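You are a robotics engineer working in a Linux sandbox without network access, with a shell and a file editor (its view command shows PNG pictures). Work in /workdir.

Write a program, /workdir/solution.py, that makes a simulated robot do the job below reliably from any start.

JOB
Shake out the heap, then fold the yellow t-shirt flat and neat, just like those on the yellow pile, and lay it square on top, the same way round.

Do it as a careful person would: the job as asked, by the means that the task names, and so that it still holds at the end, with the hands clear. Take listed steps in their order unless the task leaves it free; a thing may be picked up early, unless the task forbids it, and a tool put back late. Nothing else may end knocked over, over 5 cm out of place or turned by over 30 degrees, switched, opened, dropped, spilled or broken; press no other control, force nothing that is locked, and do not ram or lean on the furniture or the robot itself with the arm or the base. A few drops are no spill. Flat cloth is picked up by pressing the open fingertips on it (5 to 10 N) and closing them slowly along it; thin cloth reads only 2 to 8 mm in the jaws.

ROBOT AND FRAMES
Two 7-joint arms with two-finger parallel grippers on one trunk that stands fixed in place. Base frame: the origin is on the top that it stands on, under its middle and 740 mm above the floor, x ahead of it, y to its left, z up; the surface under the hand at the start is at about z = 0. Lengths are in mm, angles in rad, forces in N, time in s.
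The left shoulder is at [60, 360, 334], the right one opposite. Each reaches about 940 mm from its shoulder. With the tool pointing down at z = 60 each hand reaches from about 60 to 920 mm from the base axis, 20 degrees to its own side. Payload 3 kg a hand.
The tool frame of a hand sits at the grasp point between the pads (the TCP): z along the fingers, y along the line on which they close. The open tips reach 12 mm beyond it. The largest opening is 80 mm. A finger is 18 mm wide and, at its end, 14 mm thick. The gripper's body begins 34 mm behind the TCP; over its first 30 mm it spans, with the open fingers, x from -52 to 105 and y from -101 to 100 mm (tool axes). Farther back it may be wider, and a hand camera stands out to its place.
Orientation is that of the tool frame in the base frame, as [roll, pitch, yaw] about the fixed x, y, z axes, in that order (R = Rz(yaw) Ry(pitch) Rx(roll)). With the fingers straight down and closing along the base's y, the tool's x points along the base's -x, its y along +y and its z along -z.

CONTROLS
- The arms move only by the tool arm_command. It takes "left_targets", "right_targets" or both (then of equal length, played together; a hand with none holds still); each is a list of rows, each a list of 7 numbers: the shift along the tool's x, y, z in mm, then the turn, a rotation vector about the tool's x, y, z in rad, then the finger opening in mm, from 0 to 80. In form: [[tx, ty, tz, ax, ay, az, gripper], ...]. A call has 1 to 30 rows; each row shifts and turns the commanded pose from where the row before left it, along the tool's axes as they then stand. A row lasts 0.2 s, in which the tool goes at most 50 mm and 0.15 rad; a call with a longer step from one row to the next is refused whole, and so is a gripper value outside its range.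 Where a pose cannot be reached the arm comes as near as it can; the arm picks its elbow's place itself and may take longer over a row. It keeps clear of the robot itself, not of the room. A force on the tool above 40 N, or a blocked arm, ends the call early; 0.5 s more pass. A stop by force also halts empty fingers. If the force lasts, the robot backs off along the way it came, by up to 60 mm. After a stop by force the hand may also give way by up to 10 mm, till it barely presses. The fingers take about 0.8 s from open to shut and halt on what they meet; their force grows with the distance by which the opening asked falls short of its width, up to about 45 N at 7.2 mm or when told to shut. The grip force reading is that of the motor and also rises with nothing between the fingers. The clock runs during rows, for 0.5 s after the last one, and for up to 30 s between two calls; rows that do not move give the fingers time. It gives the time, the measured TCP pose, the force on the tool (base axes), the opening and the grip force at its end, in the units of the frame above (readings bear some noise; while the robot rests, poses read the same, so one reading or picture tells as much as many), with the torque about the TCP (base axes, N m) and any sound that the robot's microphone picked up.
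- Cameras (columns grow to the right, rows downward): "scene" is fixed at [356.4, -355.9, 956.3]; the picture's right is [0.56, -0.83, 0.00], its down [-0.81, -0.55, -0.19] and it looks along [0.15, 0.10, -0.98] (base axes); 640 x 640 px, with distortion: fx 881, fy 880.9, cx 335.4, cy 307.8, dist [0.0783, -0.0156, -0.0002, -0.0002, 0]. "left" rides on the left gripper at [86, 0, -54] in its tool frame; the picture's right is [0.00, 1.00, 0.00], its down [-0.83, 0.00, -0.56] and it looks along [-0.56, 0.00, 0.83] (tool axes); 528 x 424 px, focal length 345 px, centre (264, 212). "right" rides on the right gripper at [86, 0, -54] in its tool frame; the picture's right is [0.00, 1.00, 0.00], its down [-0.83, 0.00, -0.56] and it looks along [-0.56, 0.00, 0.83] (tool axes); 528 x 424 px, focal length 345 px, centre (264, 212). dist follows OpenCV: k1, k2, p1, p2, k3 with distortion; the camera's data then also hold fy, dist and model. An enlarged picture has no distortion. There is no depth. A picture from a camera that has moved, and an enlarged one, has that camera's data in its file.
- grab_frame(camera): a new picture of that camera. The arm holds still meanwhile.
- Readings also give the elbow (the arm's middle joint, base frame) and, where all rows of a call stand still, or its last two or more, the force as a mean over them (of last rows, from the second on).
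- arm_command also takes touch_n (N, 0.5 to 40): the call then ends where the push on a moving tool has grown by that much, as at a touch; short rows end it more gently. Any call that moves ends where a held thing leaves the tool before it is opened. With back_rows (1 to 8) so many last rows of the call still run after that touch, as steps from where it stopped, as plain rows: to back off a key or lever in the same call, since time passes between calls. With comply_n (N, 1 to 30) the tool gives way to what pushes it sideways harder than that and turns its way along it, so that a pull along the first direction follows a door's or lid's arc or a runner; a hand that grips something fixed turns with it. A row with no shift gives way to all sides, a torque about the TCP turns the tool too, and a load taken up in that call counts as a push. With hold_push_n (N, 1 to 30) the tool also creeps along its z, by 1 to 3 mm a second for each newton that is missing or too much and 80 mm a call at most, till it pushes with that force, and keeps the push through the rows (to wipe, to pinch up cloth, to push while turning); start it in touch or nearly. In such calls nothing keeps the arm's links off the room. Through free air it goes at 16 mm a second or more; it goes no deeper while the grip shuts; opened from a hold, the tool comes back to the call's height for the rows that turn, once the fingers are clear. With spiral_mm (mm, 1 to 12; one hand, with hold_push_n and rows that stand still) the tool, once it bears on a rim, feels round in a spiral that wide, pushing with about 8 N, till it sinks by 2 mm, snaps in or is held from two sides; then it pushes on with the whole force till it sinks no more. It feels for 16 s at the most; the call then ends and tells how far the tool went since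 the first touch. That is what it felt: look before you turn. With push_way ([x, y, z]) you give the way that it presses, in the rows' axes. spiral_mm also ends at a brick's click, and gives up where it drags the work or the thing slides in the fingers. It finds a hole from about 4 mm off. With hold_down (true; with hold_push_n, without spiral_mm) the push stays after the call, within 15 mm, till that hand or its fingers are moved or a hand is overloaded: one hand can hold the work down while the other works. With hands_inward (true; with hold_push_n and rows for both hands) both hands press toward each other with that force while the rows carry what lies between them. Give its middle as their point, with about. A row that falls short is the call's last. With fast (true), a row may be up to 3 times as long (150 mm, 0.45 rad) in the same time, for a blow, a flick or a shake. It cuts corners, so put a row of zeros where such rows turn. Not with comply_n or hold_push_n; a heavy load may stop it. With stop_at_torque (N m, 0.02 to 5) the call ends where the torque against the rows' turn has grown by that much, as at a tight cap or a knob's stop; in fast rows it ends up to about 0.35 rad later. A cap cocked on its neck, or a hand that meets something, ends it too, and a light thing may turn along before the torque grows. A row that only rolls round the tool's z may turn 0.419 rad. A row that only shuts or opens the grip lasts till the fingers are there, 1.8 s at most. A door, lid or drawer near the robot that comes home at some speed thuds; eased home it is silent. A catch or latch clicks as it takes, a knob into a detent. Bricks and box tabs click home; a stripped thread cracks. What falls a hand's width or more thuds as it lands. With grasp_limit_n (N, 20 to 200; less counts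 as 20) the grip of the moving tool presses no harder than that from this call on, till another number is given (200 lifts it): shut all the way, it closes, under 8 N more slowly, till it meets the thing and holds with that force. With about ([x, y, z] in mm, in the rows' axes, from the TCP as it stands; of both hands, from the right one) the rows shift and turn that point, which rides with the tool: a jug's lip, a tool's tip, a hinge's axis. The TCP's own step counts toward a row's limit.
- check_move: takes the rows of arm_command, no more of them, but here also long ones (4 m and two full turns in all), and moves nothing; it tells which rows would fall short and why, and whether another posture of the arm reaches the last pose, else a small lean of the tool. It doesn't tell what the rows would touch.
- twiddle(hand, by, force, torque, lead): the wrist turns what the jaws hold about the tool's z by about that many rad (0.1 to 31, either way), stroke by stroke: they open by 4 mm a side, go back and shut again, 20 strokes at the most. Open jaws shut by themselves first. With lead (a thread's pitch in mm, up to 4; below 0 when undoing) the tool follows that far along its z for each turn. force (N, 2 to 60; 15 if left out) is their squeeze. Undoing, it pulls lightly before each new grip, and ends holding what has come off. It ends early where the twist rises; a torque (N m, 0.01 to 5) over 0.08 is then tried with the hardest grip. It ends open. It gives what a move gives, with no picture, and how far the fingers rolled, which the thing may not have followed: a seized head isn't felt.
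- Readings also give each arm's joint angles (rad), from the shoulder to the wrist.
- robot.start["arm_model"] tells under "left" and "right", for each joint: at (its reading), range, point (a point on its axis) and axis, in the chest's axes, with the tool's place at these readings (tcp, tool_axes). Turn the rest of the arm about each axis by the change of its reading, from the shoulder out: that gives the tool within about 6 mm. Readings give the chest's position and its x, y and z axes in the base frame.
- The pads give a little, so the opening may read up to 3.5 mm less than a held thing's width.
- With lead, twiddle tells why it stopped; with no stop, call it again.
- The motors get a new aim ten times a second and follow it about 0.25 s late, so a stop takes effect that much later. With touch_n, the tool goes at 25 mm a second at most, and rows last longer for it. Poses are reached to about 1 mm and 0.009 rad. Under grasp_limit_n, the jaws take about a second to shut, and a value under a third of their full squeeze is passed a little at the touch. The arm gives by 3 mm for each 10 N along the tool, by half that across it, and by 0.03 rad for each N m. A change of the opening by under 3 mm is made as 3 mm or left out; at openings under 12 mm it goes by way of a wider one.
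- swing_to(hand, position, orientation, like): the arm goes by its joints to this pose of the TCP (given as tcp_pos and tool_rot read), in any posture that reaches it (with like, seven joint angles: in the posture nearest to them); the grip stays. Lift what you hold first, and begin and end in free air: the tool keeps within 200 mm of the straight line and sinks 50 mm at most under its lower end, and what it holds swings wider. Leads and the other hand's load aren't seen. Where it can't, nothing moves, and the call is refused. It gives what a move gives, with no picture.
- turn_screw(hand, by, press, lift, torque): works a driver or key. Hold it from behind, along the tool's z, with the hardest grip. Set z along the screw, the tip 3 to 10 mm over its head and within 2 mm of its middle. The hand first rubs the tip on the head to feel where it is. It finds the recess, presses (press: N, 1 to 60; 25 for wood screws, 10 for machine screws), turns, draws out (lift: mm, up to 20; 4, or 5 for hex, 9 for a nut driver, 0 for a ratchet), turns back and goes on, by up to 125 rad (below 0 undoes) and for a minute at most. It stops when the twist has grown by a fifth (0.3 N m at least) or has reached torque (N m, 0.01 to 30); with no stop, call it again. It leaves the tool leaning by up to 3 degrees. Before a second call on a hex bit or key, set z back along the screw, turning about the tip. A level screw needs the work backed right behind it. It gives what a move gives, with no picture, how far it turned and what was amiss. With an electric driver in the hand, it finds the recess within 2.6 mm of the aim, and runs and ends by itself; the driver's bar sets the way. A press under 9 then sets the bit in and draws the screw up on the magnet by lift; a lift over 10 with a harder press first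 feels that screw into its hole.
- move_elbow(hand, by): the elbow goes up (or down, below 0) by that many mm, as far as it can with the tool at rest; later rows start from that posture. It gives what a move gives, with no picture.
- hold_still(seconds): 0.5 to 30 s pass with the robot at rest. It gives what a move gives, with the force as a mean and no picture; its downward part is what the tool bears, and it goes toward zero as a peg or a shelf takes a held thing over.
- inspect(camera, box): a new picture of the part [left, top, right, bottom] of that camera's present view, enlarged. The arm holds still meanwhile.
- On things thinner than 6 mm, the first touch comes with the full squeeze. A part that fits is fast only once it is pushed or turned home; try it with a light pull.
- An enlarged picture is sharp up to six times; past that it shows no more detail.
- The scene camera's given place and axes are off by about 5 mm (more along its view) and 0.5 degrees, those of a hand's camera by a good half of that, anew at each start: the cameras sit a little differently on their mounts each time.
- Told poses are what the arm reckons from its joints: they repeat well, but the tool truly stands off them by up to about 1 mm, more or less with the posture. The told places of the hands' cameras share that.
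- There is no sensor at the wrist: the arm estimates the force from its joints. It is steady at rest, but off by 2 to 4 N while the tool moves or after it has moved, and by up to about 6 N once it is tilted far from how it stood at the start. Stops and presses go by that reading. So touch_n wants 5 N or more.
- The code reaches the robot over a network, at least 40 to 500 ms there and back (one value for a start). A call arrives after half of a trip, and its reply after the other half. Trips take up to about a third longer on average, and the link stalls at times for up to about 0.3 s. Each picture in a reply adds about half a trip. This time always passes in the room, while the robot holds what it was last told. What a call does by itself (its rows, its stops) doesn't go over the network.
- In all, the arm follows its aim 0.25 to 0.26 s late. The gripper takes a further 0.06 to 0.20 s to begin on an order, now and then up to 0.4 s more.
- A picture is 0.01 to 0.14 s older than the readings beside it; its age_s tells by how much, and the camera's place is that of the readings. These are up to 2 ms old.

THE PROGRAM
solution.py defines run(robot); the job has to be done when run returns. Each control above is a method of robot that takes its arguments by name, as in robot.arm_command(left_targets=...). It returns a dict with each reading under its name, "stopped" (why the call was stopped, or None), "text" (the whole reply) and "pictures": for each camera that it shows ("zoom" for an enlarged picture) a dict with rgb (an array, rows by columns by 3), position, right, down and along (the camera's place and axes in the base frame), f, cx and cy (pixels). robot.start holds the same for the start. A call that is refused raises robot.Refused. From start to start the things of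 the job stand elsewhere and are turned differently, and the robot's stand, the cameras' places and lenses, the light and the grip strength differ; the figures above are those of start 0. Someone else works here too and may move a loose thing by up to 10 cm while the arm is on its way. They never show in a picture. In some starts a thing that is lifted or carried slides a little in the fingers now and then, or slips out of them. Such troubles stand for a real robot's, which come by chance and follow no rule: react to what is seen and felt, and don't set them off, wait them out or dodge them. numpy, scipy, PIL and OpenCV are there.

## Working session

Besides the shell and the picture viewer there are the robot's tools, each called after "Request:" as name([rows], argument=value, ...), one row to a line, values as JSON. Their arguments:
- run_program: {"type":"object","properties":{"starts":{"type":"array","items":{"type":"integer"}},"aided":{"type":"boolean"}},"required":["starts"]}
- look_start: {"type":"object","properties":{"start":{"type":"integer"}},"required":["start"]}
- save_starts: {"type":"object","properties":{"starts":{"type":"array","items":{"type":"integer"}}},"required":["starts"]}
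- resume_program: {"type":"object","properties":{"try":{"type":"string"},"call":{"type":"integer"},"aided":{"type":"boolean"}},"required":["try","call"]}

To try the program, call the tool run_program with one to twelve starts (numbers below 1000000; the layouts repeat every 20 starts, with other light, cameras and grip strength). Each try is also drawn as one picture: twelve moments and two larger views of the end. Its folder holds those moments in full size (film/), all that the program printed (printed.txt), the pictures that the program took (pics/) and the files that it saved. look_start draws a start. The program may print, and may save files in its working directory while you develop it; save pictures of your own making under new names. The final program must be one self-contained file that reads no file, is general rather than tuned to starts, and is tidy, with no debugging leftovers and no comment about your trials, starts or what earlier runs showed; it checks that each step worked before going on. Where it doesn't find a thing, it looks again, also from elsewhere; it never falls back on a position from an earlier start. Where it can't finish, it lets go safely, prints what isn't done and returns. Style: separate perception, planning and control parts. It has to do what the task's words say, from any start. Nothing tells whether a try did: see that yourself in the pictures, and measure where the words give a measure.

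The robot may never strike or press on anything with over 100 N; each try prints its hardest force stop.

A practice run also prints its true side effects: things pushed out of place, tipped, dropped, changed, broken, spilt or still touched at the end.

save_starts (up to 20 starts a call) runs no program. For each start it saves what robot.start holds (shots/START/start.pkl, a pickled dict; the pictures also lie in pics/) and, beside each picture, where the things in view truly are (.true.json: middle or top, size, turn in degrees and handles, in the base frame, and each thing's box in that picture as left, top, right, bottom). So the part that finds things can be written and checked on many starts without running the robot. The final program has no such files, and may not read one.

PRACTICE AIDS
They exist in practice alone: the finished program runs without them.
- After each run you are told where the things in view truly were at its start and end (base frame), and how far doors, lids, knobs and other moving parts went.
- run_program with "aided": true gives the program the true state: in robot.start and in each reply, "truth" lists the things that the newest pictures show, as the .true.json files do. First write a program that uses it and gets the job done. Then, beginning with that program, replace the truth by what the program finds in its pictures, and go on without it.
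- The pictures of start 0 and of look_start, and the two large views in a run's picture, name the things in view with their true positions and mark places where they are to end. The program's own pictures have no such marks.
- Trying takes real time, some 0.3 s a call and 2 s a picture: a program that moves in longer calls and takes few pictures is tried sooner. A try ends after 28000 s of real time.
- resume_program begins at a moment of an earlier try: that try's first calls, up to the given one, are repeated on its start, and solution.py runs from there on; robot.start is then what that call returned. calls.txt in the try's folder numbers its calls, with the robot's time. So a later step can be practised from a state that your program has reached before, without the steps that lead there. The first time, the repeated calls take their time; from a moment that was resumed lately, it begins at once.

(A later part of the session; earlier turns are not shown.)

```bash
cd /workdir && wc -l src/*.py && cat src/a_base.py && cat src/dev.py && cat build.sh
```

```text
  114 src/a_base.py
  284 src/b_see.py
  380 src/c_plan.py
  180 src/d_control.py
   34 src/dev.py
  255 src/e_job.py
 1247 total
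"""Shakes out the yellow t-shirt, folds it and lays it on the yellow pile.

The shirt is hung up by its tips until a hem corner and the opposite sleeve are found. It is then held
at a shoulder and the hem, shaken, and laid face down with that side folded in. The other side and the
lower half are folded over it. Only one hand reaches the pile where it stands, so the pile is slid up
to where both do; the packet is turned face up onto it, and the pile is slid back to its place. Every
step begins with a look at what the one before it left. Lengths are in mm, angles in degrees.
"""
from contextlib import suppress
from itertools import cycle, product
from typing import NamedTuple

import cv2
import numpy as np
from scipy.ndimage import map_coordinates
from scipy.optimize import minimize
from scipy.spatial.transform import Rotation


class Setback(Exception):
    """A step did not work; the hands let go and the work begins anew."""


class Miss(Setback):
    """A step did not work, but it has not disturbed the shirt and can be tried again."""


# ---------------------------------------------------------------- geometry

HANDS = ("left", "right")
FINGERS_DOWN = np.diag([-1.0, 1.0, -1.0])


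def norm(v):
    return np.linalg.norm(v, axis=-1)


def unit(v):
    v = np.asarray(v, float)
    return v / np.maximum(norm(v), 1e-9)[..., None]


def square_to(axes, v):
    """The direction of the part of v that is square to these unit vectors."""
    return unit(v - (v * axes).sum(-1)[..., None] * axes)


def heading(v):
    return float(np.degrees(np.arctan2(v[1], v[0])))


def direction(degrees):
    return np.array([np.cos(np.radians(degrees)), np.sin(np.radians(degrees))])


def turning(degrees):
    return np.column_stack([direction(degrees), direction(degrees + 90)])


def wrap(degrees, period=360.0):
    return (degrees + period / 2) % period - period / 2


class Frame:
    """Axes on the table: the first ("along") points toward a shirt's collar, the second ("across") to the left of it."""

    def __init__(self, origin, angle):
        self.origin, self.angle = np.array(origin, float), float(angle)

    def way(self, local):
        return np.asarray(local, float) @ turning(self.angle).T

    def place(self, local):
        return self.way(local) + self.origin

    def local(self, points):
        return (np.asarray(points, float) - self.origin) @ turning(self.angle)


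def pose(xy, z, yaw, pitch=0.0, roll=0.0):
    """A hand's pose. With all angles 0 the fingers point down, close along y and the camera is on
    the -x side; pitch leans the fingers toward the camera's side, roll toward the hand's left."""
    return np.array([xy[0], xy[1], z, yaw, pitch, roll], float)


def moved(p, xy=(0.0, 0.0), z=0.0):
    return p + [xy[0], xy[1], z, 0, 0, 0]


def tipped(p, way, degrees):
    """The pose with its fingers swung toward this way, about a level axis."""
    swing = Rotation.from_rotvec(np.radians(degrees) * np.array([way[1], -way[0], 0]))
    yaw, pitch, roll = (swing * Rotation.from_euler("ZYX", p[3:], degrees=True)).as_euler("ZYX", degrees=True)
    return pose(p, p[2], p[3] + wrap(yaw - p[3]), pitch, roll)


def tool_axes(p):
    return Rotation.from_euler("ZYX", p[..., 3:], degrees=True).as_matrix() @ FINGERS_DOWN


def backed(p, distance):
    return p - distance * tool_axes(p)[..., 2] @ np.eye(3, 6)


def table_height(p):
    """The height of the TCP at which the fingertips, leaning as in this pose, meet the bare table."""
    lean = np.radians(p[4])
    return 12.3 * np.cos(lean) + 9 * abs(np.sin(lean))


def touching(point, level, yaw, pitch, roll=0.0):
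    """The pose in which the fingertips meet a surface of this height round this point."""
    p = pose(point + direction(yaw) * 8 * np.sin(np.radians(pitch)), level, yaw, pitch, roll)
    return moved(p, z=table_height(p))


import time as _t, json as _j, traceback as _tb
_log=open('log.txt','w'); _log.write(_t.strftime('%H:%M:%S\n'))
def _f(x):
    if isinstance(x,dict): return '{'+' '.join(f'{k}:{_f(v)}' for k,v in x.items())+'}'
    if isinstance(x,(list,tuple,np.ndarray)): return '['+' '.join(_f(v) for v in x)+']'
    if isinstance(x,(float,np.floating)): return '%.0f'%x if abs(x)>=20 else '%.2f'%x
    return str(x)
def note(*a):
    _log.write(' '.join(_f(x) for x in a)+'\n'); _log.flush()
class _Spy:
    def __init__(s,r): s._r=r; s.start=r.start; s.Refused=r.Refused; s.n=0; s.t0=_t.time()
    def __getattr__(s,name):
        def call(**kw):
            r=getattr(s._r,name)(**kw); s.n+=1
            if 'left_tcp_pos' in r:
                hs=[h for h in HANDS if h+'_targets' in kw] or HANDS
                note(' #%d t=%.1f/%d'%(s.n,r['t'],_t.time()-s.t0),'PUSH' if 'hold_push_n' in kw else '' if name=='arm_command' else name,*[f"{h[0]}{_f(r[h+'_tcp_pos'])} w{r[h+'_gripper_width']} F{np.round(r[h+'_ft_force']).astype(int).tolist()} q3={r[h+'_joint angles'][2]:.1f} e{_f(r[h+'_elbow'])}" for h in hs],(r['stopped'] or '')[:110],*[l[:330] for l in r['text'].split('\n') if 'out of reach' in l or 'sound' in l or 'heard' in l])
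            elif 'truth' in r:
                T=r['truth']; T=T['things'] if isinstance(T,dict) else T
                for t in T:
                    if t['name']=='yellow t-shirt': note(' #%d TRUE'%s.n,kw.get('camera'),t.get('own_corners'),t.get('neck'),t.get('lies_open'),t.get('top_z'),'box',t.get('corners'))
                F=[(t['centre'],t['yaw']+90,t.get('tilt')) for t in T if 'folded' in t['name']]
                if F: note('   TRUEPILE',F)
            elif name=='grab_frame': note(' #%d PIC'%s.n,kw['camera'])
            return r
        return call
_run=run
def run(robot):
    try: _run(_Spy(robot))
    except Exception as e:
        note('EXC',_tb.format_exc()[-600:]); print('EXC',repr(e)[:150])
TIME_LIMIT = 520.0
cd /workdir; cat src/a_base.py src/b_see.py src/c_plan.py src/d_control.py src/e_job.py $1 src/dev.py > solution.py
```

```bash
cd /workdir && cat src/e_job.py
```

```text
# ---------------------------------------------------------------- the job

TIME_LIMIT = 2400.0


class Job:
    """Each step looks at the shirt, does one thing to it and names the step that comes next."""

    def __init__(self, robot):
        self.arms, self.planner = Arms(robot), Planner()
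        self.hands = Handling(self.arms, self.planner)
        self.misses = self.rejects = 0
        self.lays, self.was_face_down, self.stacked = [], False, None
        self.home = None  # the pile's place, while the pile is away from it
        self.far_ways = cycle([(10, 40), (65,)])

    def run(self):
        step, trouble = self.begin, "it would not open out"
        for _ in range(300):
            if step is None:
                return
            if self.arms.readings["t"] > TIME_LIMIT + (0 if step == self.stretch_out else 500):
                break
            try:
                note('STEP', step.__name__)
                step, self.misses = step(), 0
            except Setback as setback:
                note('SETBACK', str(setback)[:150])
                trouble, self.misses = str(setback), self.misses + 1
                self.hands.clear()
                if not isinstance(setback, Miss) or self.misses > 4:
                    step, self.misses = self.begin, 0
        self.hands.clear()
        print("Not done: the shirt does not lie folded and square on the pile in its place. Last trouble:", trouble)

    def deeper(self):
        """How much farther in from the cloth's edge to pinch, after pinches that caught nothing."""
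        return 5.0 * self.misses

    def look_at_pile(self):
        """Finds the pile anew. While loose cloth hides it, it is taken to stand where it was last seen or pushed."""
        known = self.planner.pile
        for place in ([over(known)] if known else []) + list(PILE_VIEWS):
            picture = self.hands.view_from(place)
            pile = self.stacked.find_pile(picture, known) if self.stacked else find_pile(picture)
            if pile:
                self.planner.pile = pile
                break
        if not self.planner.pile:
            raise Setback("the pile is not in view")
        return self.planner.pile

    def loose_cloth(self, places):
        """The largest piece of yellow cloth beside the pile, from the first of these places that shows one."""
        for place in places:
            picture = self.hands.view_from(place)
            for patch in cloth_patches(picture, 4.0, self.planner.pile.hides(picture, 4.0)):
                return patch
        return None

    def survey(self, name):
        cloth = self.loose_cloth([SURVEY])
        if not cloth:
            raise Setback("the shirt is not in view")
        note('look', name, cloth.area)
        return cloth

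    def take(self, wishes, opening, level=2.0):
        grips, _ = self.planner.pinches(wishes, level)
        self.hands.take(grips, opening)
        return grips

    def hang(self, grips):
        self.hands.move(*trailing_path(grips))
        self.hands.let_go(["right"], 40)
        return self.return_pile if self.home else self.stretch_out

    def hang_by(self, cloth, tips):
        """Hangs the cloth up by the one of these tips that is the most pointed and the easiest to reach."""
        def effort(tip):
            try:
                return len(cloth.near(tip)) / 25 + self.planner.pinches({"right": tip_wish(cloth, tip, 25)})[1] / 2
            except Setback:
                return np.inf

        return self.hang(self.take({"right": tip_wish(cloth, min(tips, key=effort), 25 + self.deeper())}, 40))

    def turn_by(self, shirt, hem, hem_across):
        """Takes the shirt by this point of its hem and by the shoulder above, pulls it taut and turns it over."""
        across = np.clip(collar_tip(shirt)[1], -58, -48) + 53 - SHOULDER_HOLD
        shoulder = shirt.place(outermost(shirt, shirt.patch, (1, 0), across - 3, across + 3) - (18 + self.deeper(), 0))
        axis = line_heading(dict(left=shoulder, right=hem))
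        grips = self.take(dict(left=(shoulder, axis + 90, axis - 180), right=(hem, axis + 90, axis - 180 * (axis > 100))), 40)
        self.hands.move(*hoisting(grips, turning_path(grips, hem_across, min(norm(shoulder - hem) - 5, 355))[0]))
        self.hands.move(*turning_path(grips, hem_across, self.arms.tauten(410) - 4))
        self.hands.let_go(HANDS, 30)
        return self.fold_sides

    def slide(self, edge, goal, tolerance):
        """Pushes the pile by this edge until it has come as far as the goal."""
        for _ in range(2):
            if way_to_go(self.planner.pile, edge, goal) < tolerance:
                return
            frames = steering(self.planner.pile, edge, goal)
            note('push', edge.way, 'goal', goal.origin, goal.angle, 'plan', frames[-1].origin, frames[-1].angle)
            try:
                self.hands.push(edge, frames)
                self.planner.pile = frames[-1]
            except Setback as e:
                note('SOFT', str(e)[:100])
                self.hands.clear()
            self.look_at_pile()

    def face_down_packet(self):
        cloth = self.survey('packet')
        packet = Packet(cloth, LAY.angle)
        flaws = (*np.abs((packet.length + 12, packet.width + 7) - Pile.SIZE) / 19, packet.sticks_out / 15, (1 - packet.fullness) / 0.13)
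        note('neat', flaws)
        if max(flaws) > 1 + 0.12 * self.rejects + 0.15 * bool(self.home):
            self.rejects += 1
            raise Setback("the packet is not neat")
        return packet, cloth

    def begin(self):
        self.hands.clear()
        self.stacked = None
        self.look_at_pile()
        return self.shake_out

    def shake_out(self):
        cloth = self.loose_cloth([SURVEY, *PILE_VIEWS])
        if not cloth:
            return self.lift_off_pile
        note('look heap', cloth.area)
        return self.hang_by(cloth, cloth.corners())

    def lift_off_pile(self):
        """Feels for the shirt on the pile, spot by spot."""
        pile = self.planner.pile
        spot = pile.place([(20, 0), (-55, -45), (70, 45), (70, -45), (-55, 45)][self.misses])
        return self.hang(self.take({"right": (spot, pile.angle, pile.angle - 90)}, 50, Pile.TOP + 10))

    def stretch_out(self):
        """What hung lowest is a corner of the shirt. Once both ends of the trail are corners, it is spread between them."""
        cloth = self.survey('cone')
        held = cloth.extreme(direction(-55))
        lowest = cloth.farthest_from(held)
        note('length', norm(lowest - held))
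        if norm(lowest - held) < 455:
            return self.hang_by(cloth, [lowest])
        grips = self.take({"left": tip_wish(cloth, lowest, 24 + self.deeper()), "right": tip_wish(cloth, held, 20 + self.deeper())}, 40)
        self.hands.move(*spreading_path(grips))
        self.hands.let_go(HANDS, 40)
        return self.open_out

    def open_out(self):
        """With a hem corner at the right end, the shirt can be taken by that and the shoulder above it."""
        cloth = self.survey('diag')
        left, right = cloth.extreme(direction(115)), cloth.extreme(direction(-65))
        shirt = diagonal_shirt(cloth, right, left, -1)
        if shirt:
            self.lays, self.was_face_down = [], False
            return self.turn_by(shirt, right + (22 + self.deeper()) * cloth.inward(right), 125)
        if diagonal_shirt(cloth, left, right, 1):
            return self.hang_by(cloth, [left])
        return self.hang_by(cloth, [cloth.extreme(direction(degrees)) for degrees in next(self.far_ways)])

    def fold_sides(self):
        """Turns the shirt over until it lies smooth and face down with its near side folded; then folds the far side."""
        cloth = self.survey('line')
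        lay = Lay(cloth, LAY)
        shirt, patience = lay.shirt, 1 + 0.12 * len(self.lays)
        face_down = not shows_front(shirt) and not self.was_face_down
        flaws = ((1 - lay.flatness) / 0.17, norm(lay.sleeve_off) / 46, norm(lay.hem_off) / 14, lay.crooked / 6,
                 abs(lay.fold(0) - SIDE_FOLD(0)) / 14, abs(lay.fold(400) - SIDE_FOLD(400)) / 13)
        note('flaws', face_down, flaws, max(flaws) / patience)
        if not face_down or max(flaws) > patience:
            if len(self.lays) > 6 or max(self.lays[-2:] + [lay.flatness]) < 0.55 and len(self.lays) > 1:
                return self.hang_by(cloth, [shirt.place(collar_tip(shirt))])
            hem = outermost(shirt, cloth, (-1, 0), -HEM_HOLD - 3, -HEM_HOLD + 3) + (22 + self.deeper(), 0)
            step = self.turn_by(shirt, shirt.place(hem), HEM_HOLD)
            self.lays.append(lay.flatness)
            self.was_face_down = face_down
            return step
        points, pulls, travels = far_fold(lay, 8 + self.deeper())
        note('far fold', pulls, travels)
        grips = self.take({h: (p, shirt.angle + 90, shirt.angle - 180) for h, p in points.items()}, 28)
        self.hands.move(*side_folding_path(grips, shirt.way((0, 1)), pulls, travels))
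        self.hands.let_go(HANDS, 24, shirt.way((0, 1)))
        return self.fold_in_half

    def fold_in_half(self):
        cloth = self.survey('strip')
        strip = Packet(cloth, LAY.angle)
        if abs(strip.width - WIDTH) > 30 or strip.length < 405 or strip.sticks_out > 25:
            raise Setback("the sides are not folded straight")
        opening = 34.0
        grips = self.planner.side_by_side(strip, end_corners(strip, cloth, 11 + self.deeper(), 12), 2.0, 18)
        travels = {h: 2 * (strip.length / 2 - LENGTH - strip.local(p[:2])[0]) - opening - 12 for h, p in grips.items()}
        note('half fold', travels)
        self.hands.take(grips, opening)
        self.hands.lay_down(halving_path(grips, strip, travels), 22, strip.way((1, 0)))
        return self.fetch_pile

    def fetch_pile(self):
        """With a neat packet ready, slides the pile round the right arm's base to where both hands reach over it."""
        self.face_down_packet()
        pile = self.look_at_pile()
        self.home = self.home or pile
        if self.misses:
            self.slide(LEFT_SIDE, Frame((pile.origin[0], self.home.origin[1]), 0), 40)
        self.slide(FOLD_END, Frame((OUTWARD_X, self.planner.pile.origin[1]), -9), 10)
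        if self.planner.pile.origin[0] > HOMEWARD_X:
            self.slide(RIGHT_SIDE, STAGE, 10)
        pile = self.planner.pile
        if np.abs(pile.origin - STAGE.origin).max() > 18 or abs(pile.angle - STAGE.angle) > 7:
            raise Miss("the pile is out of the hands' reach")
        return self.stack

    def stack(self):
        packet, cloth = self.face_down_packet()
        grips = self.planner.side_by_side(packet, end_corners(packet, cloth, 13 + self.deeper(), 14), 8.0, 22, 6.0)
        self.hands.take(grips, 50, 8.0, 4.3)
        self.hands.lay_down(stacking_path(grips, packet.length, self.planner.pile), 26, self.planner.pile.way((-0.5, 0)), 12)
        return self.smooth

    def smooth(self):
        self.check_stack()
        with suppress(Setback):
            self.hands.move(*self.planner.pats(self.planner.pile, PATS, Pile.TOP + 10))
        self.check_stack()
        return self.return_pile

    def check_stack(self):
        self.stacked = Stack(self.hands.view_from(over(self.planner.pile)), self.planner.pile)
        if not self.stacked.is_square:
            raise Setback("the packet does not lie square on the pile")

    def return_pile(self):
        self.slide(COLLAR_END, Frame((HOMEWARD_X, self.look_at_pile().origin[1]), -2), 14)
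        self.slide(LEFT_SIDE, homeward_bend(self.planner.pile, self.home), 14)
        for edge in (COLLAR_END, RIGHT_SIDE, LEFT_SIDE, FOLD_END):
            self.slide(edge, self.home, 14)
        pile = self.planner.pile
        note('home', self.home.local(pile.origin), pile.angle - self.home.angle)
        if norm(pile.origin - self.home.origin) > 35 or abs(pile.angle - self.home.angle) > 18:
            raise Miss("the pile is not back in its place")
        self.home = None
        return self.check_stack if self.stacked else self.stretch_out


def run(robot):
    Job(robot).run()
```

```bash
cd /workdir && cat src/c_plan.py
```

```text
# ---------------------------------------------------------------- planning

SHOULDER = {"left": np.array([60.0, 360.0, 334.0]), "right": np.array([60.0, -360.0, 334.0])}
SURVEY = pose((430, -240), 500, 0, 34)
PILE_VIEWS = (pose((250, -550), 380, 0, 34), pose((300, -620), 520, 0, 26))
PARK = pose((480, 230), 420, -30)
POSTURES = {"left": [0.3, -0.38, 0.0, 2.24, 0.0, 1.28, -0.22], "right": [0.11, -0.14, 0.11, 1.76, 0.15, 2.09, 0.25]}
# What stands round the free part of the table: x from, x to, y from, y to, height.
SURROUNDINGS = np.array([(740, 900, -900, 400, 900), (528, 740, -175, 250, 40), (542, 740, -175, 250, 80),
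                         (557, 740, -175, 250, 130), (575, 740, -175, 250, 270), (105, 370, 28, 260, 28),
                         (-100, 95, 45, 260, 110), (-60, 55, -55, 55, 140), (456, 640, -740, -522, 40),
                         (-60, 135, -440, -280, 400)], float)
# The corners of a hand's body, then its fingertips; and balls (x, y, z, radius) that fill hand and wrist. Tool axes.
HAND_POINTS = np.array([(x, y, z) for z in (-34, -80) for x, y in ((105, 25), (105, -25), (32, 100), (32, -100), (-32, 100),
                                                                    (-32, -100), (-52, 0), (0, 50), (0, -50))]
                       + [(x, y, 10) for x in (-9, 9) for y in (-32, 32)], float)
HAND_BALLS = np.array([(0, 0, -260, 42), (0, 0, -207, 45), (0, 0, -160, 47), (0, 0, -115, 42), (0, -68, -66, 30),
                       (0, 0, -66, 40), (0, 68, -66, 30), (82, 0, -56, 24)], float)
UPPER_ARM, FOREARM = 326.0, 393.0
WRIST_MIDDLE = {"left": -45.0, "right": 45.0}
ELBOW_OUT = {"left": 0.3, "right": 0.0}
TRAVEL_HEIGHT = 300.0
APPROACH = 32.0  # the last stretch to a grip, which goes along the fingers

LAY = Frame((450, -378), 125)  # where the open shirt is laid, from the middle of its hem
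STAGE = Frame((353, -422), 4)  # where both hands reach over the pile
OUTWARD_X, HOMEWARD_X = 320.0, 293.0  # where the pile passes in front of the right arm's base
WIDTH = 186.0  # of the folded shirt
LENGTH = 216.0  # from the collar's tips to the cross fold
HOLD = 32.0  # from the cross fold to the fingers that have gathered it
# From the middle of the shirt to a side fold, by the distance from the hem. The lower half, which ends
# up underneath, is a little narrower: it stays hidden, and its wider flaps stay shut when the packet hangs.
SIDE_FOLD = np.poly1d([0.036, 83.5])
PATS = [(-40, -62), (-40, 0), (-40, 62), (0, 35), (0, -35), (35, -62), (35, 62)]  # from the middle of the packet
SHOULDER_HOLD, HEM_HOLD = 100.0, 72.0  # from the middle of the shirt to the pinches that make that fold


def on_tool(poses, points):
    return poses[:, None, :3] + points @ tool_axes(poses).transpose(0, 2, 1)


def arm_shape(hand, poses):
    """For each pose: how far the wrist is from the shoulder, and balls that stand for the arm with its elbow up."""
    shoulder, fingers = SHOULDER[hand], tool_axes(poses)[:, :, 2]
    flange = poses[:, :3] - 207 * fingers
    radial = unit((flange - shoulder) * [1, 1, 0])
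    toward = straight = square_to(fingers, radial)
    side = np.cross([0, 0, 1], radial)
    aloft = [0, 0, 1] + ELBOW_OUT[hand] * side
    for _ in range(3):
        out = square_to(fingers, toward)
        wrist = flange - 88 * out
        span, way = norm(wrist - shoulder)[:, None], unit(wrist - shoulder)
        part = np.clip((UPPER_ARM ** 2 - FOREARM ** 2 + span ** 2) / (2 * span), -UPPER_ARM, UPPER_ARM)
        height, up = np.sqrt(UPPER_ARM ** 2 - part ** 2), square_to(way, aloft)
        elbow = shoulder + part * way + height * up
        toward = flange - elbow - 82 * unit(height * way + (span - part) * up)
        toward += straight * np.maximum(0, 50 - (toward * straight).sum(1))[:, None]
    bulge = wrist - 88 * np.sign(shoulder[1]) * np.cross(out, fingers)
    links = np.concatenate([np.linspace(shoulder - 70 * side, shoulder + 70 * side, 3, axis=1), np.linspace(shoulder, elbow, 4, axis=1)[:, 1:],
                            np.linspace(elbow, wrist, 6, axis=1)[:, 1:], np.linspace(bulge, bulge + 0.4 * (elbow - wrist), 3, axis=1),
                            on_tool(poses, HAND_BALLS[:, :3])], axis=1)
    return span[:, 0], links


ARM_RADII = np.array([62] * 6 + [58, 55, 52, 50, 50, 47, 38, 30] + list(HAND_BALLS[:, 3]))


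def arm_gap(left, right):
    return (norm(left[..., :, None, :] - right[..., None, :, :]) - ARM_RADII[:, None] - ARM_RADII).min((-1, -2))


class Planner:
    """Chooses hand poses that the arms reach and that keep clear of the room and of each other.
    A strain is how much of a safety margin a pose uses up; at 1 nothing of it is left."""

    def __init__(self):
        self.pile = None

    def own_strain(self, hand, poses):
        span, links = arm_shape(hand, poses)
        x, y, z = np.hstack([links[:, 9:16], on_tool(poses, HAND_POINTS)]).transpose(2, 0, 1)
        boxes = np.vstack([SURROUNDINGS] + ([self.pile.box()] if self.pile else [])).T[:, :, None, None]
        room = np.max([boxes[0] - x, x - boxes[1], boxes[2] - y, y - boxes[3], z - boxes[4]], axis=0).min(0)
        room[:, :7] -= ARM_RADII[9:16]
        room = np.minimum(room.min(1), z[:, :-4].min(1))
        return np.maximum(0, np.column_stack([(275 - span) / 45, (span - 675) / 32, (12 - room) / 13])), links

    @staticmethod
    def pair_strain(left, right):
        return np.maximum(0, (62 - arm_gap(left, right)) / 54)

    def pinches(self, wishes, level=2.0):
        """Grips for wishes (point, heading to close along, liked yaw or None) by hand; and their cost."""
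        best = {}
        for hand, (point, closing, liked) in wishes.items():
            bearing = heading(point - SHOULDER[hand][:2])
            middle, poses, costs = bearing + WRIST_MIDDLE[hand], [], []
            for swerve, half_turn, pitch in product(range(-75, 91, 15), (0, 180), range(-36, 37, 6)):
                yaw = middle + wrap(closing - 90 + swerve + half_turn - middle)
                if abs(yaw - middle) < 152 and (liked is None or abs(yaw - liked) < 95):
                    poses.append(touching(point, level, yaw, pitch))
                    costs.append(abs(swerve) + 0.5 * abs(pitch) + 0.3 * abs(yaw - (bearing if liked is None else liked)))
            strain, links = self.own_strain(hand, np.array(poses))
            strain = np.maximum(strain, self.own_strain(hand, backed(np.array(poses), APPROACH))[0] - 0.2)
            costs = costs + 80 * (strain ** 2).sum(1) + 1000 * (strain.max(1) > 1)
            order = np.argsort(costs)[:50]
            best[hand] = np.array(poses)[order], costs[order], links[order]
        if len(best) == 2:
            strain = self.pair_strain(best["left"][2][:, None], best["right"][2][None])
            costs = best["left"][1][:, None] + best["right"][1] + 80 * strain ** 2 + 1000 * (strain > 1)
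            picks = dict(zip(HANDS, np.unravel_index(costs.argmin(), costs.shape)))
        else:
            picks = {h: 0 for h in best}
        if costs.min() > 1000:
            raise Setback("no way to reach %s" % [np.round(wish[0]).tolist() for wish in wishes.values()])
        return {h: best[h][0][k] for h, k in picks.items()}, costs.min()

    def side_by_side(self, frame, points, level, lean, scoop=0.0):
        """Grips close together that shut along this frame, moved along it as far as the left arm's reach calls for.
        The right hand leans this much away from its base. At a thick edge, the scoop angle sets the outer fingers down on the table."""
        for swerve, shift in [(0, 0), (6, 0)] + [(12, shift) for shift in range(0, 50, 5)]:
            left, right = (points[h] + frame.way((shift, 0)) for h in HANDS)
            grips = dict(left=touching(left, level, frame.angle - 270 + swerve, -22, -scoop),
                         right=touching(right, level, frame.angle - 90, lean, scoop))
            if self.own_strain("left", grips["left"][None])[0].max() < 0.8:
                return grips
        raise Setback("the left hand cannot reach its corner")

    def pats(self, frame, spots, level):
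        """Legs that press the right hand's open fingertips down to this level on both sides of each spot."""
        legs = []
        for spot in spots:
            low = self.pinches({"right": (frame.place(spot), frame.angle, frame.angle - 90)}, level)[0]["right"]
            high = moved(low, z=45)
            legs += [dict(right=high, speed=400, open=80, exact=True), *steady([dict(right=low, speed=120), dict(right=low, rows=2), dict(right=high)])]
        return legs

    def tracks(self, now, opening, legs):
        """Poses and finger openings, row by row, for legs: poses by hand, with 'speed' in mm/s,
        'rows' at least, 'open' in mm, and 'exact' or 'steady' where the hands may not lean to make room
        at the leg's end or on the way there."""
        hands = [h for h in HANDS if any(h in leg for leg in legs)]
        track, openings, exact = {h: [now[h]] for h in HANDS}, {h: [opening[h]] for h in hands}, []
        for leg in legs:
            change = {h: leg[h] - track[h][-1] if h in leg else np.zeros(6) for h in HANDS}
            step = leg.get("speed", 240.0) * 0.2
            turn = np.clip(step / 6, 8, 18)
            count = int(np.ceil(max(leg.get("rows", 1), *(max(norm(c[:3]) / step, norm(c[3:]) / turn) for c in change.values()))))
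            for h in HANDS:
                track[h] += [track[h][-1] + change[h] * k / count for k in range(1, count + 1)]
            for h in hands:
                openings[h] += [leg["open"] if h in leg and "open" in leg else openings[h][-1]] * count
            exact += ["steady" in leg] * (count - 1) + ["steady" in leg or "exact" in leg]
        return self.leant({h: np.array(t[1:]) for h, t in track.items()}, hands, np.array(exact)), {h: o[1:] for h, o in openings.items()}

    def leant(self, track, hands, exact):
        """The tracks of these hands, leant smoothly and no more than reach and room call for."""
        shape = (len(exact), len(hands), 2)
        resting = {h: arm_shape(h, track[h])[1] for h in HANDS if h not in hands}

        def poses(leans):
            return {h: track[h] + np.pad(leans[:, k], ((0, 0), (4, 0))) for k, h in enumerate(hands)}

        def strains(leans):
            own = {h: self.own_strain(h, p) for h, p in poses(leans).items()}
            links = dict(resting, **{h: o[1] for h, o in own.items()})
            return np.column_stack([o[0] for o in own.values()] + [self.pair_strain(links["left"], links["right"])])

        def cost(flat):
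            leans = flat.reshape(shape)
            strain = 4000 * (strains(leans) ** 2).sum(1)
            nudges = 0.02 * np.eye(2 * len(hands)).reshape(-1, *shape[1:])
            slope = np.column_stack([(4000 * (strains(leans + n) ** 2).sum(1) - strain) / 0.02 for n in nudges]).reshape(shape)
            steps = np.diff(leans, axis=0, prepend=0)
            slope += 2 * leans - 2 * 15 * np.diff(steps, axis=0, append=0)
            return strain.sum() + (leans ** 2).sum() + 15 * (steps ** 2).sum(), slope.ravel()

        leans = np.zeros(shape)
        if strains(leans)[~exact].any():
            limits = np.repeat(np.where(exact, 0.0, 55.0), 2 * len(hands))
            leans = minimize(cost, leans.ravel(), jac=True, method="L-BFGS-B", bounds=list(zip(-limits, limits)),
                             options=dict(maxiter=40, ftol=1e-4)).x.reshape(shape)
        worst = strains(leans)
        worst[:, -1] *= 0.7
        note('  plan', len(exact), 'strain', worst.max(0), 'at', worst.max(1).argmax(), 'lean', np.abs(leans).max((0, 2)))
        if worst[2:].max(initial=0) > 1.5:
            raise Setback("no room for the arms")
        return poses(leans)


def steady(legs):
    return [dict(leg, steady=True) for leg in legs]


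def raised(poses, z, **options):
    return dict({h: moved(p, z=z) for h, p in poses.items()}, **options)


def shaking(leg, stroke):
    high = {h: leg[h] for h in HANDS if h in leg}
    low = raised(high, -stroke)
    return [dict(low, speed=745), low, dict(high, speed=745), high] * 2


def route(hand, start, goal, speed=600, **options):
    """Legs that take a hand round its shoulder to a pose, turning early."""
    centre = SHOULDER[hand][:2]
    polar = np.array([[heading(p[:2] - centre), norm(p[:2] - centre)] for p in (start, goal)])
    legs = []
    for share in (1 / 3, 2 / 3, 1):
        bearing, radius = polar[0] + share * (polar[1] - polar[0])
        p = start + min(1, 1.5 * share) * (goal - start)
        p[:2] = centre + radius * direction(bearing)
        legs.append({hand: p, "speed": speed, **options})
    return legs


def line_heading(pair):
    return 90 + wrap(heading((pair["left"] - pair["right"])[:2]) - 90)


def hoisting(grips, top, speed=350, lifts=(180,), slant=0.0):
    """Legs that lift cloth with both hands, slanting toward the left one, and turn it about their middle into a pair of poses."""
    legs = [dict({h: moved(p, slant * z * direction(line_heading(grips)), z) for h, p in grips.items()}, speed=speed) for z in lifts]
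    pairs = legs[-1], top
    axes, spans = [line_heading(pair) for pair in pairs], [norm((pair["left"] - pair["right"])[:2]) for pair in pairs]
    count = 1 + int(abs(axes[1] - axes[0]) / 20)
    for share in np.arange(1, count + 1) / count:
        left, right = (pairs[0][h] + share * (top[h] - pairs[0][h]) for h in HANDS)
        middle, half = (left[:2] + right[:2]) / 2, direction(np.interp(share, (0, 1), axes)) * np.interp(share, (0, 1), spans) / 2
        left[:2], right[:2] = middle + half, middle - half
        legs.append(dict(left=left, right=right, speed=speed))
    return legs


def tip_wish(cloth, tip, inset):
    inward = cloth.inward(tip)
    return tip + inset * inward, heading(inward) + 90, None


def trailing_path(grips):
    """Hangs the cloth from the right hand, shakes it, and trails it down in a line that ends at the far right."""
    top, line = dict(right=pose((340, -130), 640, 35, -10), speed=500), Frame((560, -430), 127)
    start = pose(line.place((500, 0)), 530, 35)
    return [raised(grips, 220, speed=400), top, *shaking(top, 145), dict(right=start, speed=300), dict(right=start, rows=2),
            dict(right=pose(line.place((40, 0)), 40, 0), speed=300), dict(right=pose(line.origin, 25, 0))]


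def spreading_path(grips):
    """Hangs the cloth between two tips, shakes it, and lays it down trailing away from the robot."""
    line, span = Frame((265, -228), 115), min(norm((grips["left"] - grips["right"])[:2]), 485)
    turn = line.angle - line_heading(grips)
    yaws = dict(left=np.clip(grips["left"][3] + turn, -110, -20), right=np.clip(grips["right"][3] + turn, -70, 110))

    def pair(out, z, **options):
        return dict({h: pose(line.place((side * span / 2, -out)), z, yaws[h]) for h, side in zip(HANDS, (1, -1))}, **options)

    return hoisting(grips, pair(150, 450)) + shaking(pair(150, 450), 120) + [pair(295, 320), pair(295, 320, rows=2), pair(100, 127), pair(0, 30)]


def turning_path(grips, hem_across, span):
    """Shakes the shirt, which hangs from a shoulder (left hand) and a point of the hem this far from its middle,
    and lays it down turned over. The side beyond the hands falls on top as a fold."""
    turn = LAY.angle - line_heading(grips)

    def pair(z, back, tip=0.0, **options):
        left, right = SHOULDER_HOLD - back, max(hem_across - back, -165)
        length = np.sqrt(span ** 2 - (left - right) ** 2)
        places = dict(left=(max(388, 12 + length), left), right=(max(388 - length, 12), right))
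        return dict({h: tipped(pose(LAY.place(places[h]), z, grips[h][3] + turn), LAY.way((0, -1)), tip * (h == "left")) for h in HANDS}, **options)

    top = pair(530, 215)
    return [top, *shaking(top, 120), pair(400, 400), pair(400, 400, rows=3), pair(328, 395), pair(292, 317), pair(245, 250),
            pair(185, 160, 5), pair(125, 88, 10), pair(65, 33, 15), pair(24, 0, 15, speed=150)]


def arch(grips, way, travels, rise):
    """Poses that take each grip in an arch this way by its travel, to land a little higher; and how far along each is."""
    for share in np.array([6, 15, 30, 45, 60, 75, 90, 105, 120, 135, 150, 162, 172, 180, 180]) / 180:
        out, up = (1 - np.cos(np.pi * share)) / 2, 0.9 * np.sin(np.pi * share)
        yield share, {h: moved(p, way * travels[h] * out, (travels[h] / 2 + 8) * up + rise * share) for h, p in grips.items()}


def far_fold(lay, inset):
    """For each hand: where to pinch the far side, how to pull it smooth, and how far to take it over.
    Most of the pull slides the whole shirt, and the near fold with it."""
    shirt, pull = lay.shirt, min(norm(lay.sleeve_off), 35)
    points = dict(left=lay.sleeve + shirt.way((-13, 9 + inset)), right=lay.hem + shirt.way((16, inset)))
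    pulls = dict(left=pull * unit(lay.sleeve_off), right=np.zeros(2))
    ends = {h: shirt.local(points[h] + pulls[h]) for h in HANDS}
    return points, pulls, {h: max(40, 2 * (lay.fold(along) - 0.75 * pull - 2 * SIDE_FOLD(along) + 4 - across)) for h, (along, across) in ends.items()}


def side_folding_path(grips, way, pulls, travels):
    """Draws each grip aside by its pull, which smooths the cloth, and folds it over."""
    legs = []
    for share, poses in arch({h: moved(p, pulls[h]) for h, p in grips.items()}, way, travels, 12):
        poses = {h: tipped(pose(p, p[2], p[3], p[4] * max(0, 1 - 2 * share)), -way, 18 * max(0, 2 * share - 1)) for h, p in poses.items()}
        legs.append(dict(poses, speed=260 if legs else 100))
    return legs


def halving_path(grips, strip, travels):
    """Takes the hem over to the collar. Both hands bow and lean away from the right arm's base as they pass it."""
    legs, lack = [], max(0, 250 - (grips["right"][:2] - SHOULDER["right"][:2]) @ strip.way((0, -1)))
    for share, poses in arch(grips, strip.way((1, 0)), travels, 24):
        away = np.sin(np.pi * share ** 2)
        leans = dict(left=5 * share ** 2 - 9 * away, right=7 * away - share ** 2)
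        legs.append(dict({h: pose(p[:2] + strip.way((0, -lack * away)), p[2], p[3], p[4] + leans[h]) for h, p in poses.items()},
                         speed=260 if legs else 100))
    return steady(legs)


def stacking_path(grips, length, pile):
    """Hangs the packet from the ends of its cross fold and lays it on the pile with its other side up, collar first."""
    turn, span = pile.angle + 90 - line_heading(grips), norm((grips["left"] - grips["right"])[:2]) + 3

    def pair(back, rise, **options):
        return dict({h: touching(pile.place((HOLD - length / 2 + back, side * span / 2)), Pile.TOP + 13 + rise, grips[h][3] + turn, lean)
                     for h, side, lean in zip(HANDS, (1, -1), (-22, -28))}, **options)

    first, *rest = ((min(share, 1) * (length - 8) + 15 * share ** 0.5, share * (length - 18)) for share in (1.08, 0.92, 0.6, 0.4, 0.2, 0.08, 0))
    hoist = hoisting(grips, pair(120, length + 30), 220, (180, 260), 0.2)
    return steady(hoist + [pair(*first), pair(*first, rows=3)] + [pair(*step, speed=150) for step in rest])


class Edge(NamedTuple):
    """How the right hand's open fingers push the pile by one of its edges."""
    way: float  # that the pile then goes, from its heading
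    reach: float  # from its middle back to the hand
    aside: float
    pitch: float  # below 0 with the camera on the side away from the pile
    opening: float


FOLD_END, COLLAR_END = Edge(0, 117, -25, -6, 80), Edge(180, 124, 0, 14, 50)
RIGHT_SIDE, LEFT_SIDE = Edge(87, 100, 5, 8, 80), Edge(268, 100, 28, -14, 80)


def over(pile):
    return pose(pile.origin + (90, 0), 380, 0, 34)


def way_to_go(pile, edge, goal):
    return (goal.origin - pile.origin) @ direction(goal.angle + edge.way)


def steering(pile, edge, goal):
    """Frames through which a push takes the pile toward a goal. Like a cart, it goes the way it points and turns in wide curves."""
    length, shares = way_to_go(pile, edge, goal), (np.arange(8) + 0.5) / 8
    freedom = np.degrees(length / 140)
    turn = np.clip(goal.angle - pile.angle, -freedom, freedom)
    bow = wrap(heading(goal.origin - pile.origin) - edge.way - pile.angle) - turn / 2
    bow = np.sign(bow) * min(abs(bow), 9, (freedom - abs(turn)) / 6)
    angles = pile.angle + turn * shares + 6 * bow * shares * (1 - shares)
    steps = np.cumsum(direction(angles + edge.way).T, axis=0)
    places = pile.origin + steps * length / (steps[-1] @ direction(goal.angle + edge.way))
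    return [pile, *map(Pile, places, [*(angles[:-1] + angles[1:]) / 2, pile.angle + turn])]


def homeward_bend(pile, home):
    """Where the pile has to stand for a push on its collar end to bring it home."""
    angle = min(home.angle / 2 - 2, 1)
    lane = Frame(home.origin, (angle + home.angle) / 2)
    return Frame(lane.place((min(pile.origin[0], HOMEWARD_X) - home.origin[0], 0)), angle)


def pushing_path(edge, frames):
    """Legs that come down behind the pile, push it through these frames and rise again."""
    def behind(frame, gap=0.0, rise=0.0):
        ahead = Frame(frame.origin, frame.angle + edge.way)
        yaw = ahead.angle - (180 if edge.pitch > 0 else 360 * (edge.way > 180))
        return pose(ahead.place((-edge.reach - gap, edge.aside * (1 + 0.22 * rise ** 0.5))), 19 + rise, yaw, edge.pitch)

    coming, going = ([dict(right=behind(frame, gap, rise), speed=200 + 2 * rise) for rise in (0, 30, 90, 260)]
                     for frame, gap in ((frames[0], 20), (frames[-1], 8)))
    return coming[:0:-1] + steady(coming[:1] + [dict(right=behind(frame), speed=90) for frame in frames] + going[:1]) + going[1:]
```

```bash
cd /workdir && cat src/d_control.py
```

```text
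# ---------------------------------------------------------------- control

class Arms:
    """Moves the hands through poses and keeps their last readings."""

    def __init__(self, robot):
        self.robot = robot
        self.readings = robot.start
        self.opening = {h: 80.0 if self.width(h) > 20 else 0.0 for h in HANDS}
        self.angles = {h: np.zeros(3) for h in HANDS}
        self._read_angles()

    def _read_angles(self):
        for hand in HANDS:
            axes = Rotation.from_euler("xyz", self.readings[hand + "_tool_rot"]).as_matrix()
            angles = Rotation.from_matrix(axes @ FINGERS_DOWN).as_euler("ZYX", degrees=True)
            angles[0] = self.angles[hand][0] + wrap(angles[0] - self.angles[hand][0])
            self.angles[hand] = angles

    def width(self, hand):
        return self.readings[hand + "_gripper_width"]

    def pose(self, hand):
        return np.array([*self.readings[hand + "_tcp_pos"], *self.angles[hand]])

    def poses(self, hands=HANDS):
        return {h: self.pose(h) for h in hands}

    def _send(self, rows, **options):
        try:
            self.readings = self.robot.arm_command(**{h + "_targets": r for h, r in rows.items()}, **options)
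        except self.robot.Refused as refusal:
            self._read_angles()
            raise Setback(str(refusal)) from None
        for hand in rows:
            self.opening[hand] = rows[hand][-1][6]
        if self.readings["stopped"]:
            self._read_angles()
            raise Setback(self.readings["stopped"])

    def play(self, tracks, openings):
        """Runs the hands along tracks, which hold one pose for each row."""
        for first in range(0, len(next(iter(tracks.values()))), 30):
            rows, goals = {}, {}
            for h, track in tracks.items():
                poses = np.vstack([self.pose(h), track[first:first + 30]])
                back = tool_axes(poses[:-1]).transpose(0, 2, 1)
                shifts = (back @ np.diff(poses[:, :3], axis=0)[:, :, None])[:, :, 0]
                turns = Rotation.from_matrix(back @ tool_axes(poses[1:])).as_rotvec()
                rows[h] = np.column_stack([shifts, turns, openings[h][first:first + 30]])
                goals[h], self.angles[h] = poses[-1], poses[-1, 3:]
            fast = any(norm(r[:, :3]).max() > 49.9 or norm(r[:, 3:6]).max() > 0.149 for r in rows.values())
            self._send({h: r.tolist() for h, r in rows.items()}, **({"fast": True} if fast else {}))
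            for h, goal in goals.items():
                off = Rotation.from_euler("xyz", self.readings[h + "_tool_rot"]).inv() * Rotation.from_matrix(tool_axes(goal))
                if norm(self.pose(h)[:3] - goal[:3]) > 15 or off.magnitude() > 0.06:
                    self._read_angles()
                    raise Setback("the %s hand fell short" % h)

    def restore_posture(self, hand, goal, joints):
        """Brings an arm whose elbow has drifted back to these joint angles."""
        if np.abs(np.subtract(self.readings[hand + "_joint angles"], joints)).max() > 0.35:
            try:
                self.readings = self.robot.swing_to(hand=hand, position=goal[:3].tolist(), like=joints,
                                                    orientation=Rotation.from_matrix(tool_axes(goal)).as_euler("xyz").tolist())
            except self.robot.Refused:
                return
            self.angles[hand] = goal[3:]
            self._read_angles()

    def pinch(self, grips, push, least):
        """Presses the open fingertips, which stand just over these poses, on the cloth and closes them along it.
        Fingers that meet the bare table on both sides of a narrow tip close just above it."""
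        def still(opening, lift=0):
            return [0, 0, -lift, 0, 0, 0, opening]

        opening = self.opening[next(iter(grips))]
        for _ in range(3):
            with suppress(Setback):
                self._send({h: [still(opening)] * 5 for h in grips}, hold_push_n=push)
            if all(self.readings[h + "_ft_force"] @ tool_axes(p)[:, 2] < 3 - push for h, p in grips.items()):
                break
        bare = [h for h in grips if self.pose(h)[2] < table_height(grips[h]) + 1.2]
        pressed = [h for h in grips if h not in bare]
        if bare:
            self._send({h: [still(opening, 3), still(0)] for h in bare})
        if pressed:
            try:
                self._send({h: [still(opening / 2), still(0)] for h in pressed}, hold_push_n=push)
            except Setback:
                self._send({h: [still(0, 1), still(0)] for h in pressed})
        for hand in grips:
            if self.width(hand) < least:
                raise Miss("the %s hand caught too little cloth" % hand)

    def tauten(self, longest):
        """Draws the hands apart until the cloth between them pulls, and tells how far apart they then are."""
        def line():
            return (self.pose("left") - self.pose("right"))[:3]

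        count = int(np.clip((longest - norm(line())) / 5, 1, 30))
        with suppress(Setback):
            self._send({h: [[*(step * unit(line()) @ tool_axes(self.pose(h))), 0, 0, 0, 0]] * count
                        for h, step in zip(HANDS, (2.5, -2.5))}, touch_n=6.0)
        note('taut', norm(line()))
        if min(self.width(h) for h in HANDS) < 1.0:
            raise Setback("the shirt has slipped out")
        return norm(line())

    def picture(self, camera):
        return self.robot.grab_frame(camera=camera)["pictures"][camera]


class Handling:
    """Planned moves of the hands: to look, to take hold and to let go."""

    def __init__(self, arms, planner):
        self.arms, self.planner = arms, planner

    def move(self, *legs):
        self.arms.play(*self.planner.tracks(self.arms.poses(), self.arms.opening, legs))

    def _rising(self):
        low = {h: pose(p, TRAVEL_HEIGHT, p[3]) for h, p in self.arms.poses().items() if p[2] < TRAVEL_HEIGHT - 20}
        return ([dict(low, speed=550)] if low else []), dict(self.arms.poses(), **low)

    def view_from(self, place):
        legs, now = self._rising()
        for hand, goal in (("left", PARK), ("right", place)):
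            if norm(now[hand] - goal) > 8:
                legs += route(hand, now[hand], goal, open=80)
        self.move(*legs, dict(right=place, exact=True))
        self.arms.restore_posture("left", PARK, POSTURES["left"])
        if place is SURVEY:
            self.arms.restore_posture("right", SURVEY, POSTURES["right"])
        return self.arms.picture("right")

    def take(self, grips, opening, push=6.0, least=1.0):
        note('grips', grips)
        legs, now = self._rising()
        for hand in reversed([h for h in HANDS if h in grips]):
            legs += route(hand, now[hand], moved(grips[hand], z=TRAVEL_HEIGHT), open=opening)
        legs.append(raised(grips, 90, speed=550))
        self.move(*legs, *(dict({h: backed(p, gap) for h, p in grips.items()}, exact=True) for gap in (APPROACH, 6)))
        self.arms.pinch(grips, push, least)

    def push(self, edge, frames):
        path = pushing_path(edge, frames)
        legs, now = self._rising()
        legs += route("right", now["right"], path[0]["right"], open=edge.opening) + path[1:]
        self.arms.play(*Planner().tracks(self.arms.poses(), self.arms.opening, legs))

    def let_go(self, hands, opening, way=None, tip=0.0):
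        """Opens the fingers and lifts them away; given a way, they brush the gathered cloth down toward it first."""
        here = self.arms.poses(hands)
        off = here if way is None else {h: tipped(moved(p, 24 * way, 14), way, tip) for h, p in here.items()}
        self.move(dict(here, open=opening, exact=True), dict(off, speed=120, exact=True), raised(off, 80, speed=200))

    def lay_down(self, legs, opening, way, tip=0.0):
        """Ends with the hands open and clear even where the move is cut short; the next look tells what came of it."""
        try:
            self.move(*legs)
            self.let_go(HANDS, opening, way, tip)
        except Setback as e:
            note('SOFT', str(e)[:100])
            self.clear()

    def clear(self):
        """Lets go of whatever is held, low over the table, and raises the hands."""
        high = {h: pose(p, 120, p[3]) for h, p in self.arms.poses().items() if p[2] > 120 and 1 < self.arms.width(h) < 15}
        with suppress(Setback):
            if high:
                self.move(high)
        with suppress(Setback):
            self.arms.play({h: np.array([p] * 2) for h, p in self.arms.poses().items()}, {h: [40.0] * 2 for h in HANDS})
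        for lift in (60, 370):
            with suppress(Setback):
                self.move(dict({h: moved(p, z=np.clip(370 - p[2], 0, lift)) for h, p in self.arms.poses().items()}, speed=400))
```

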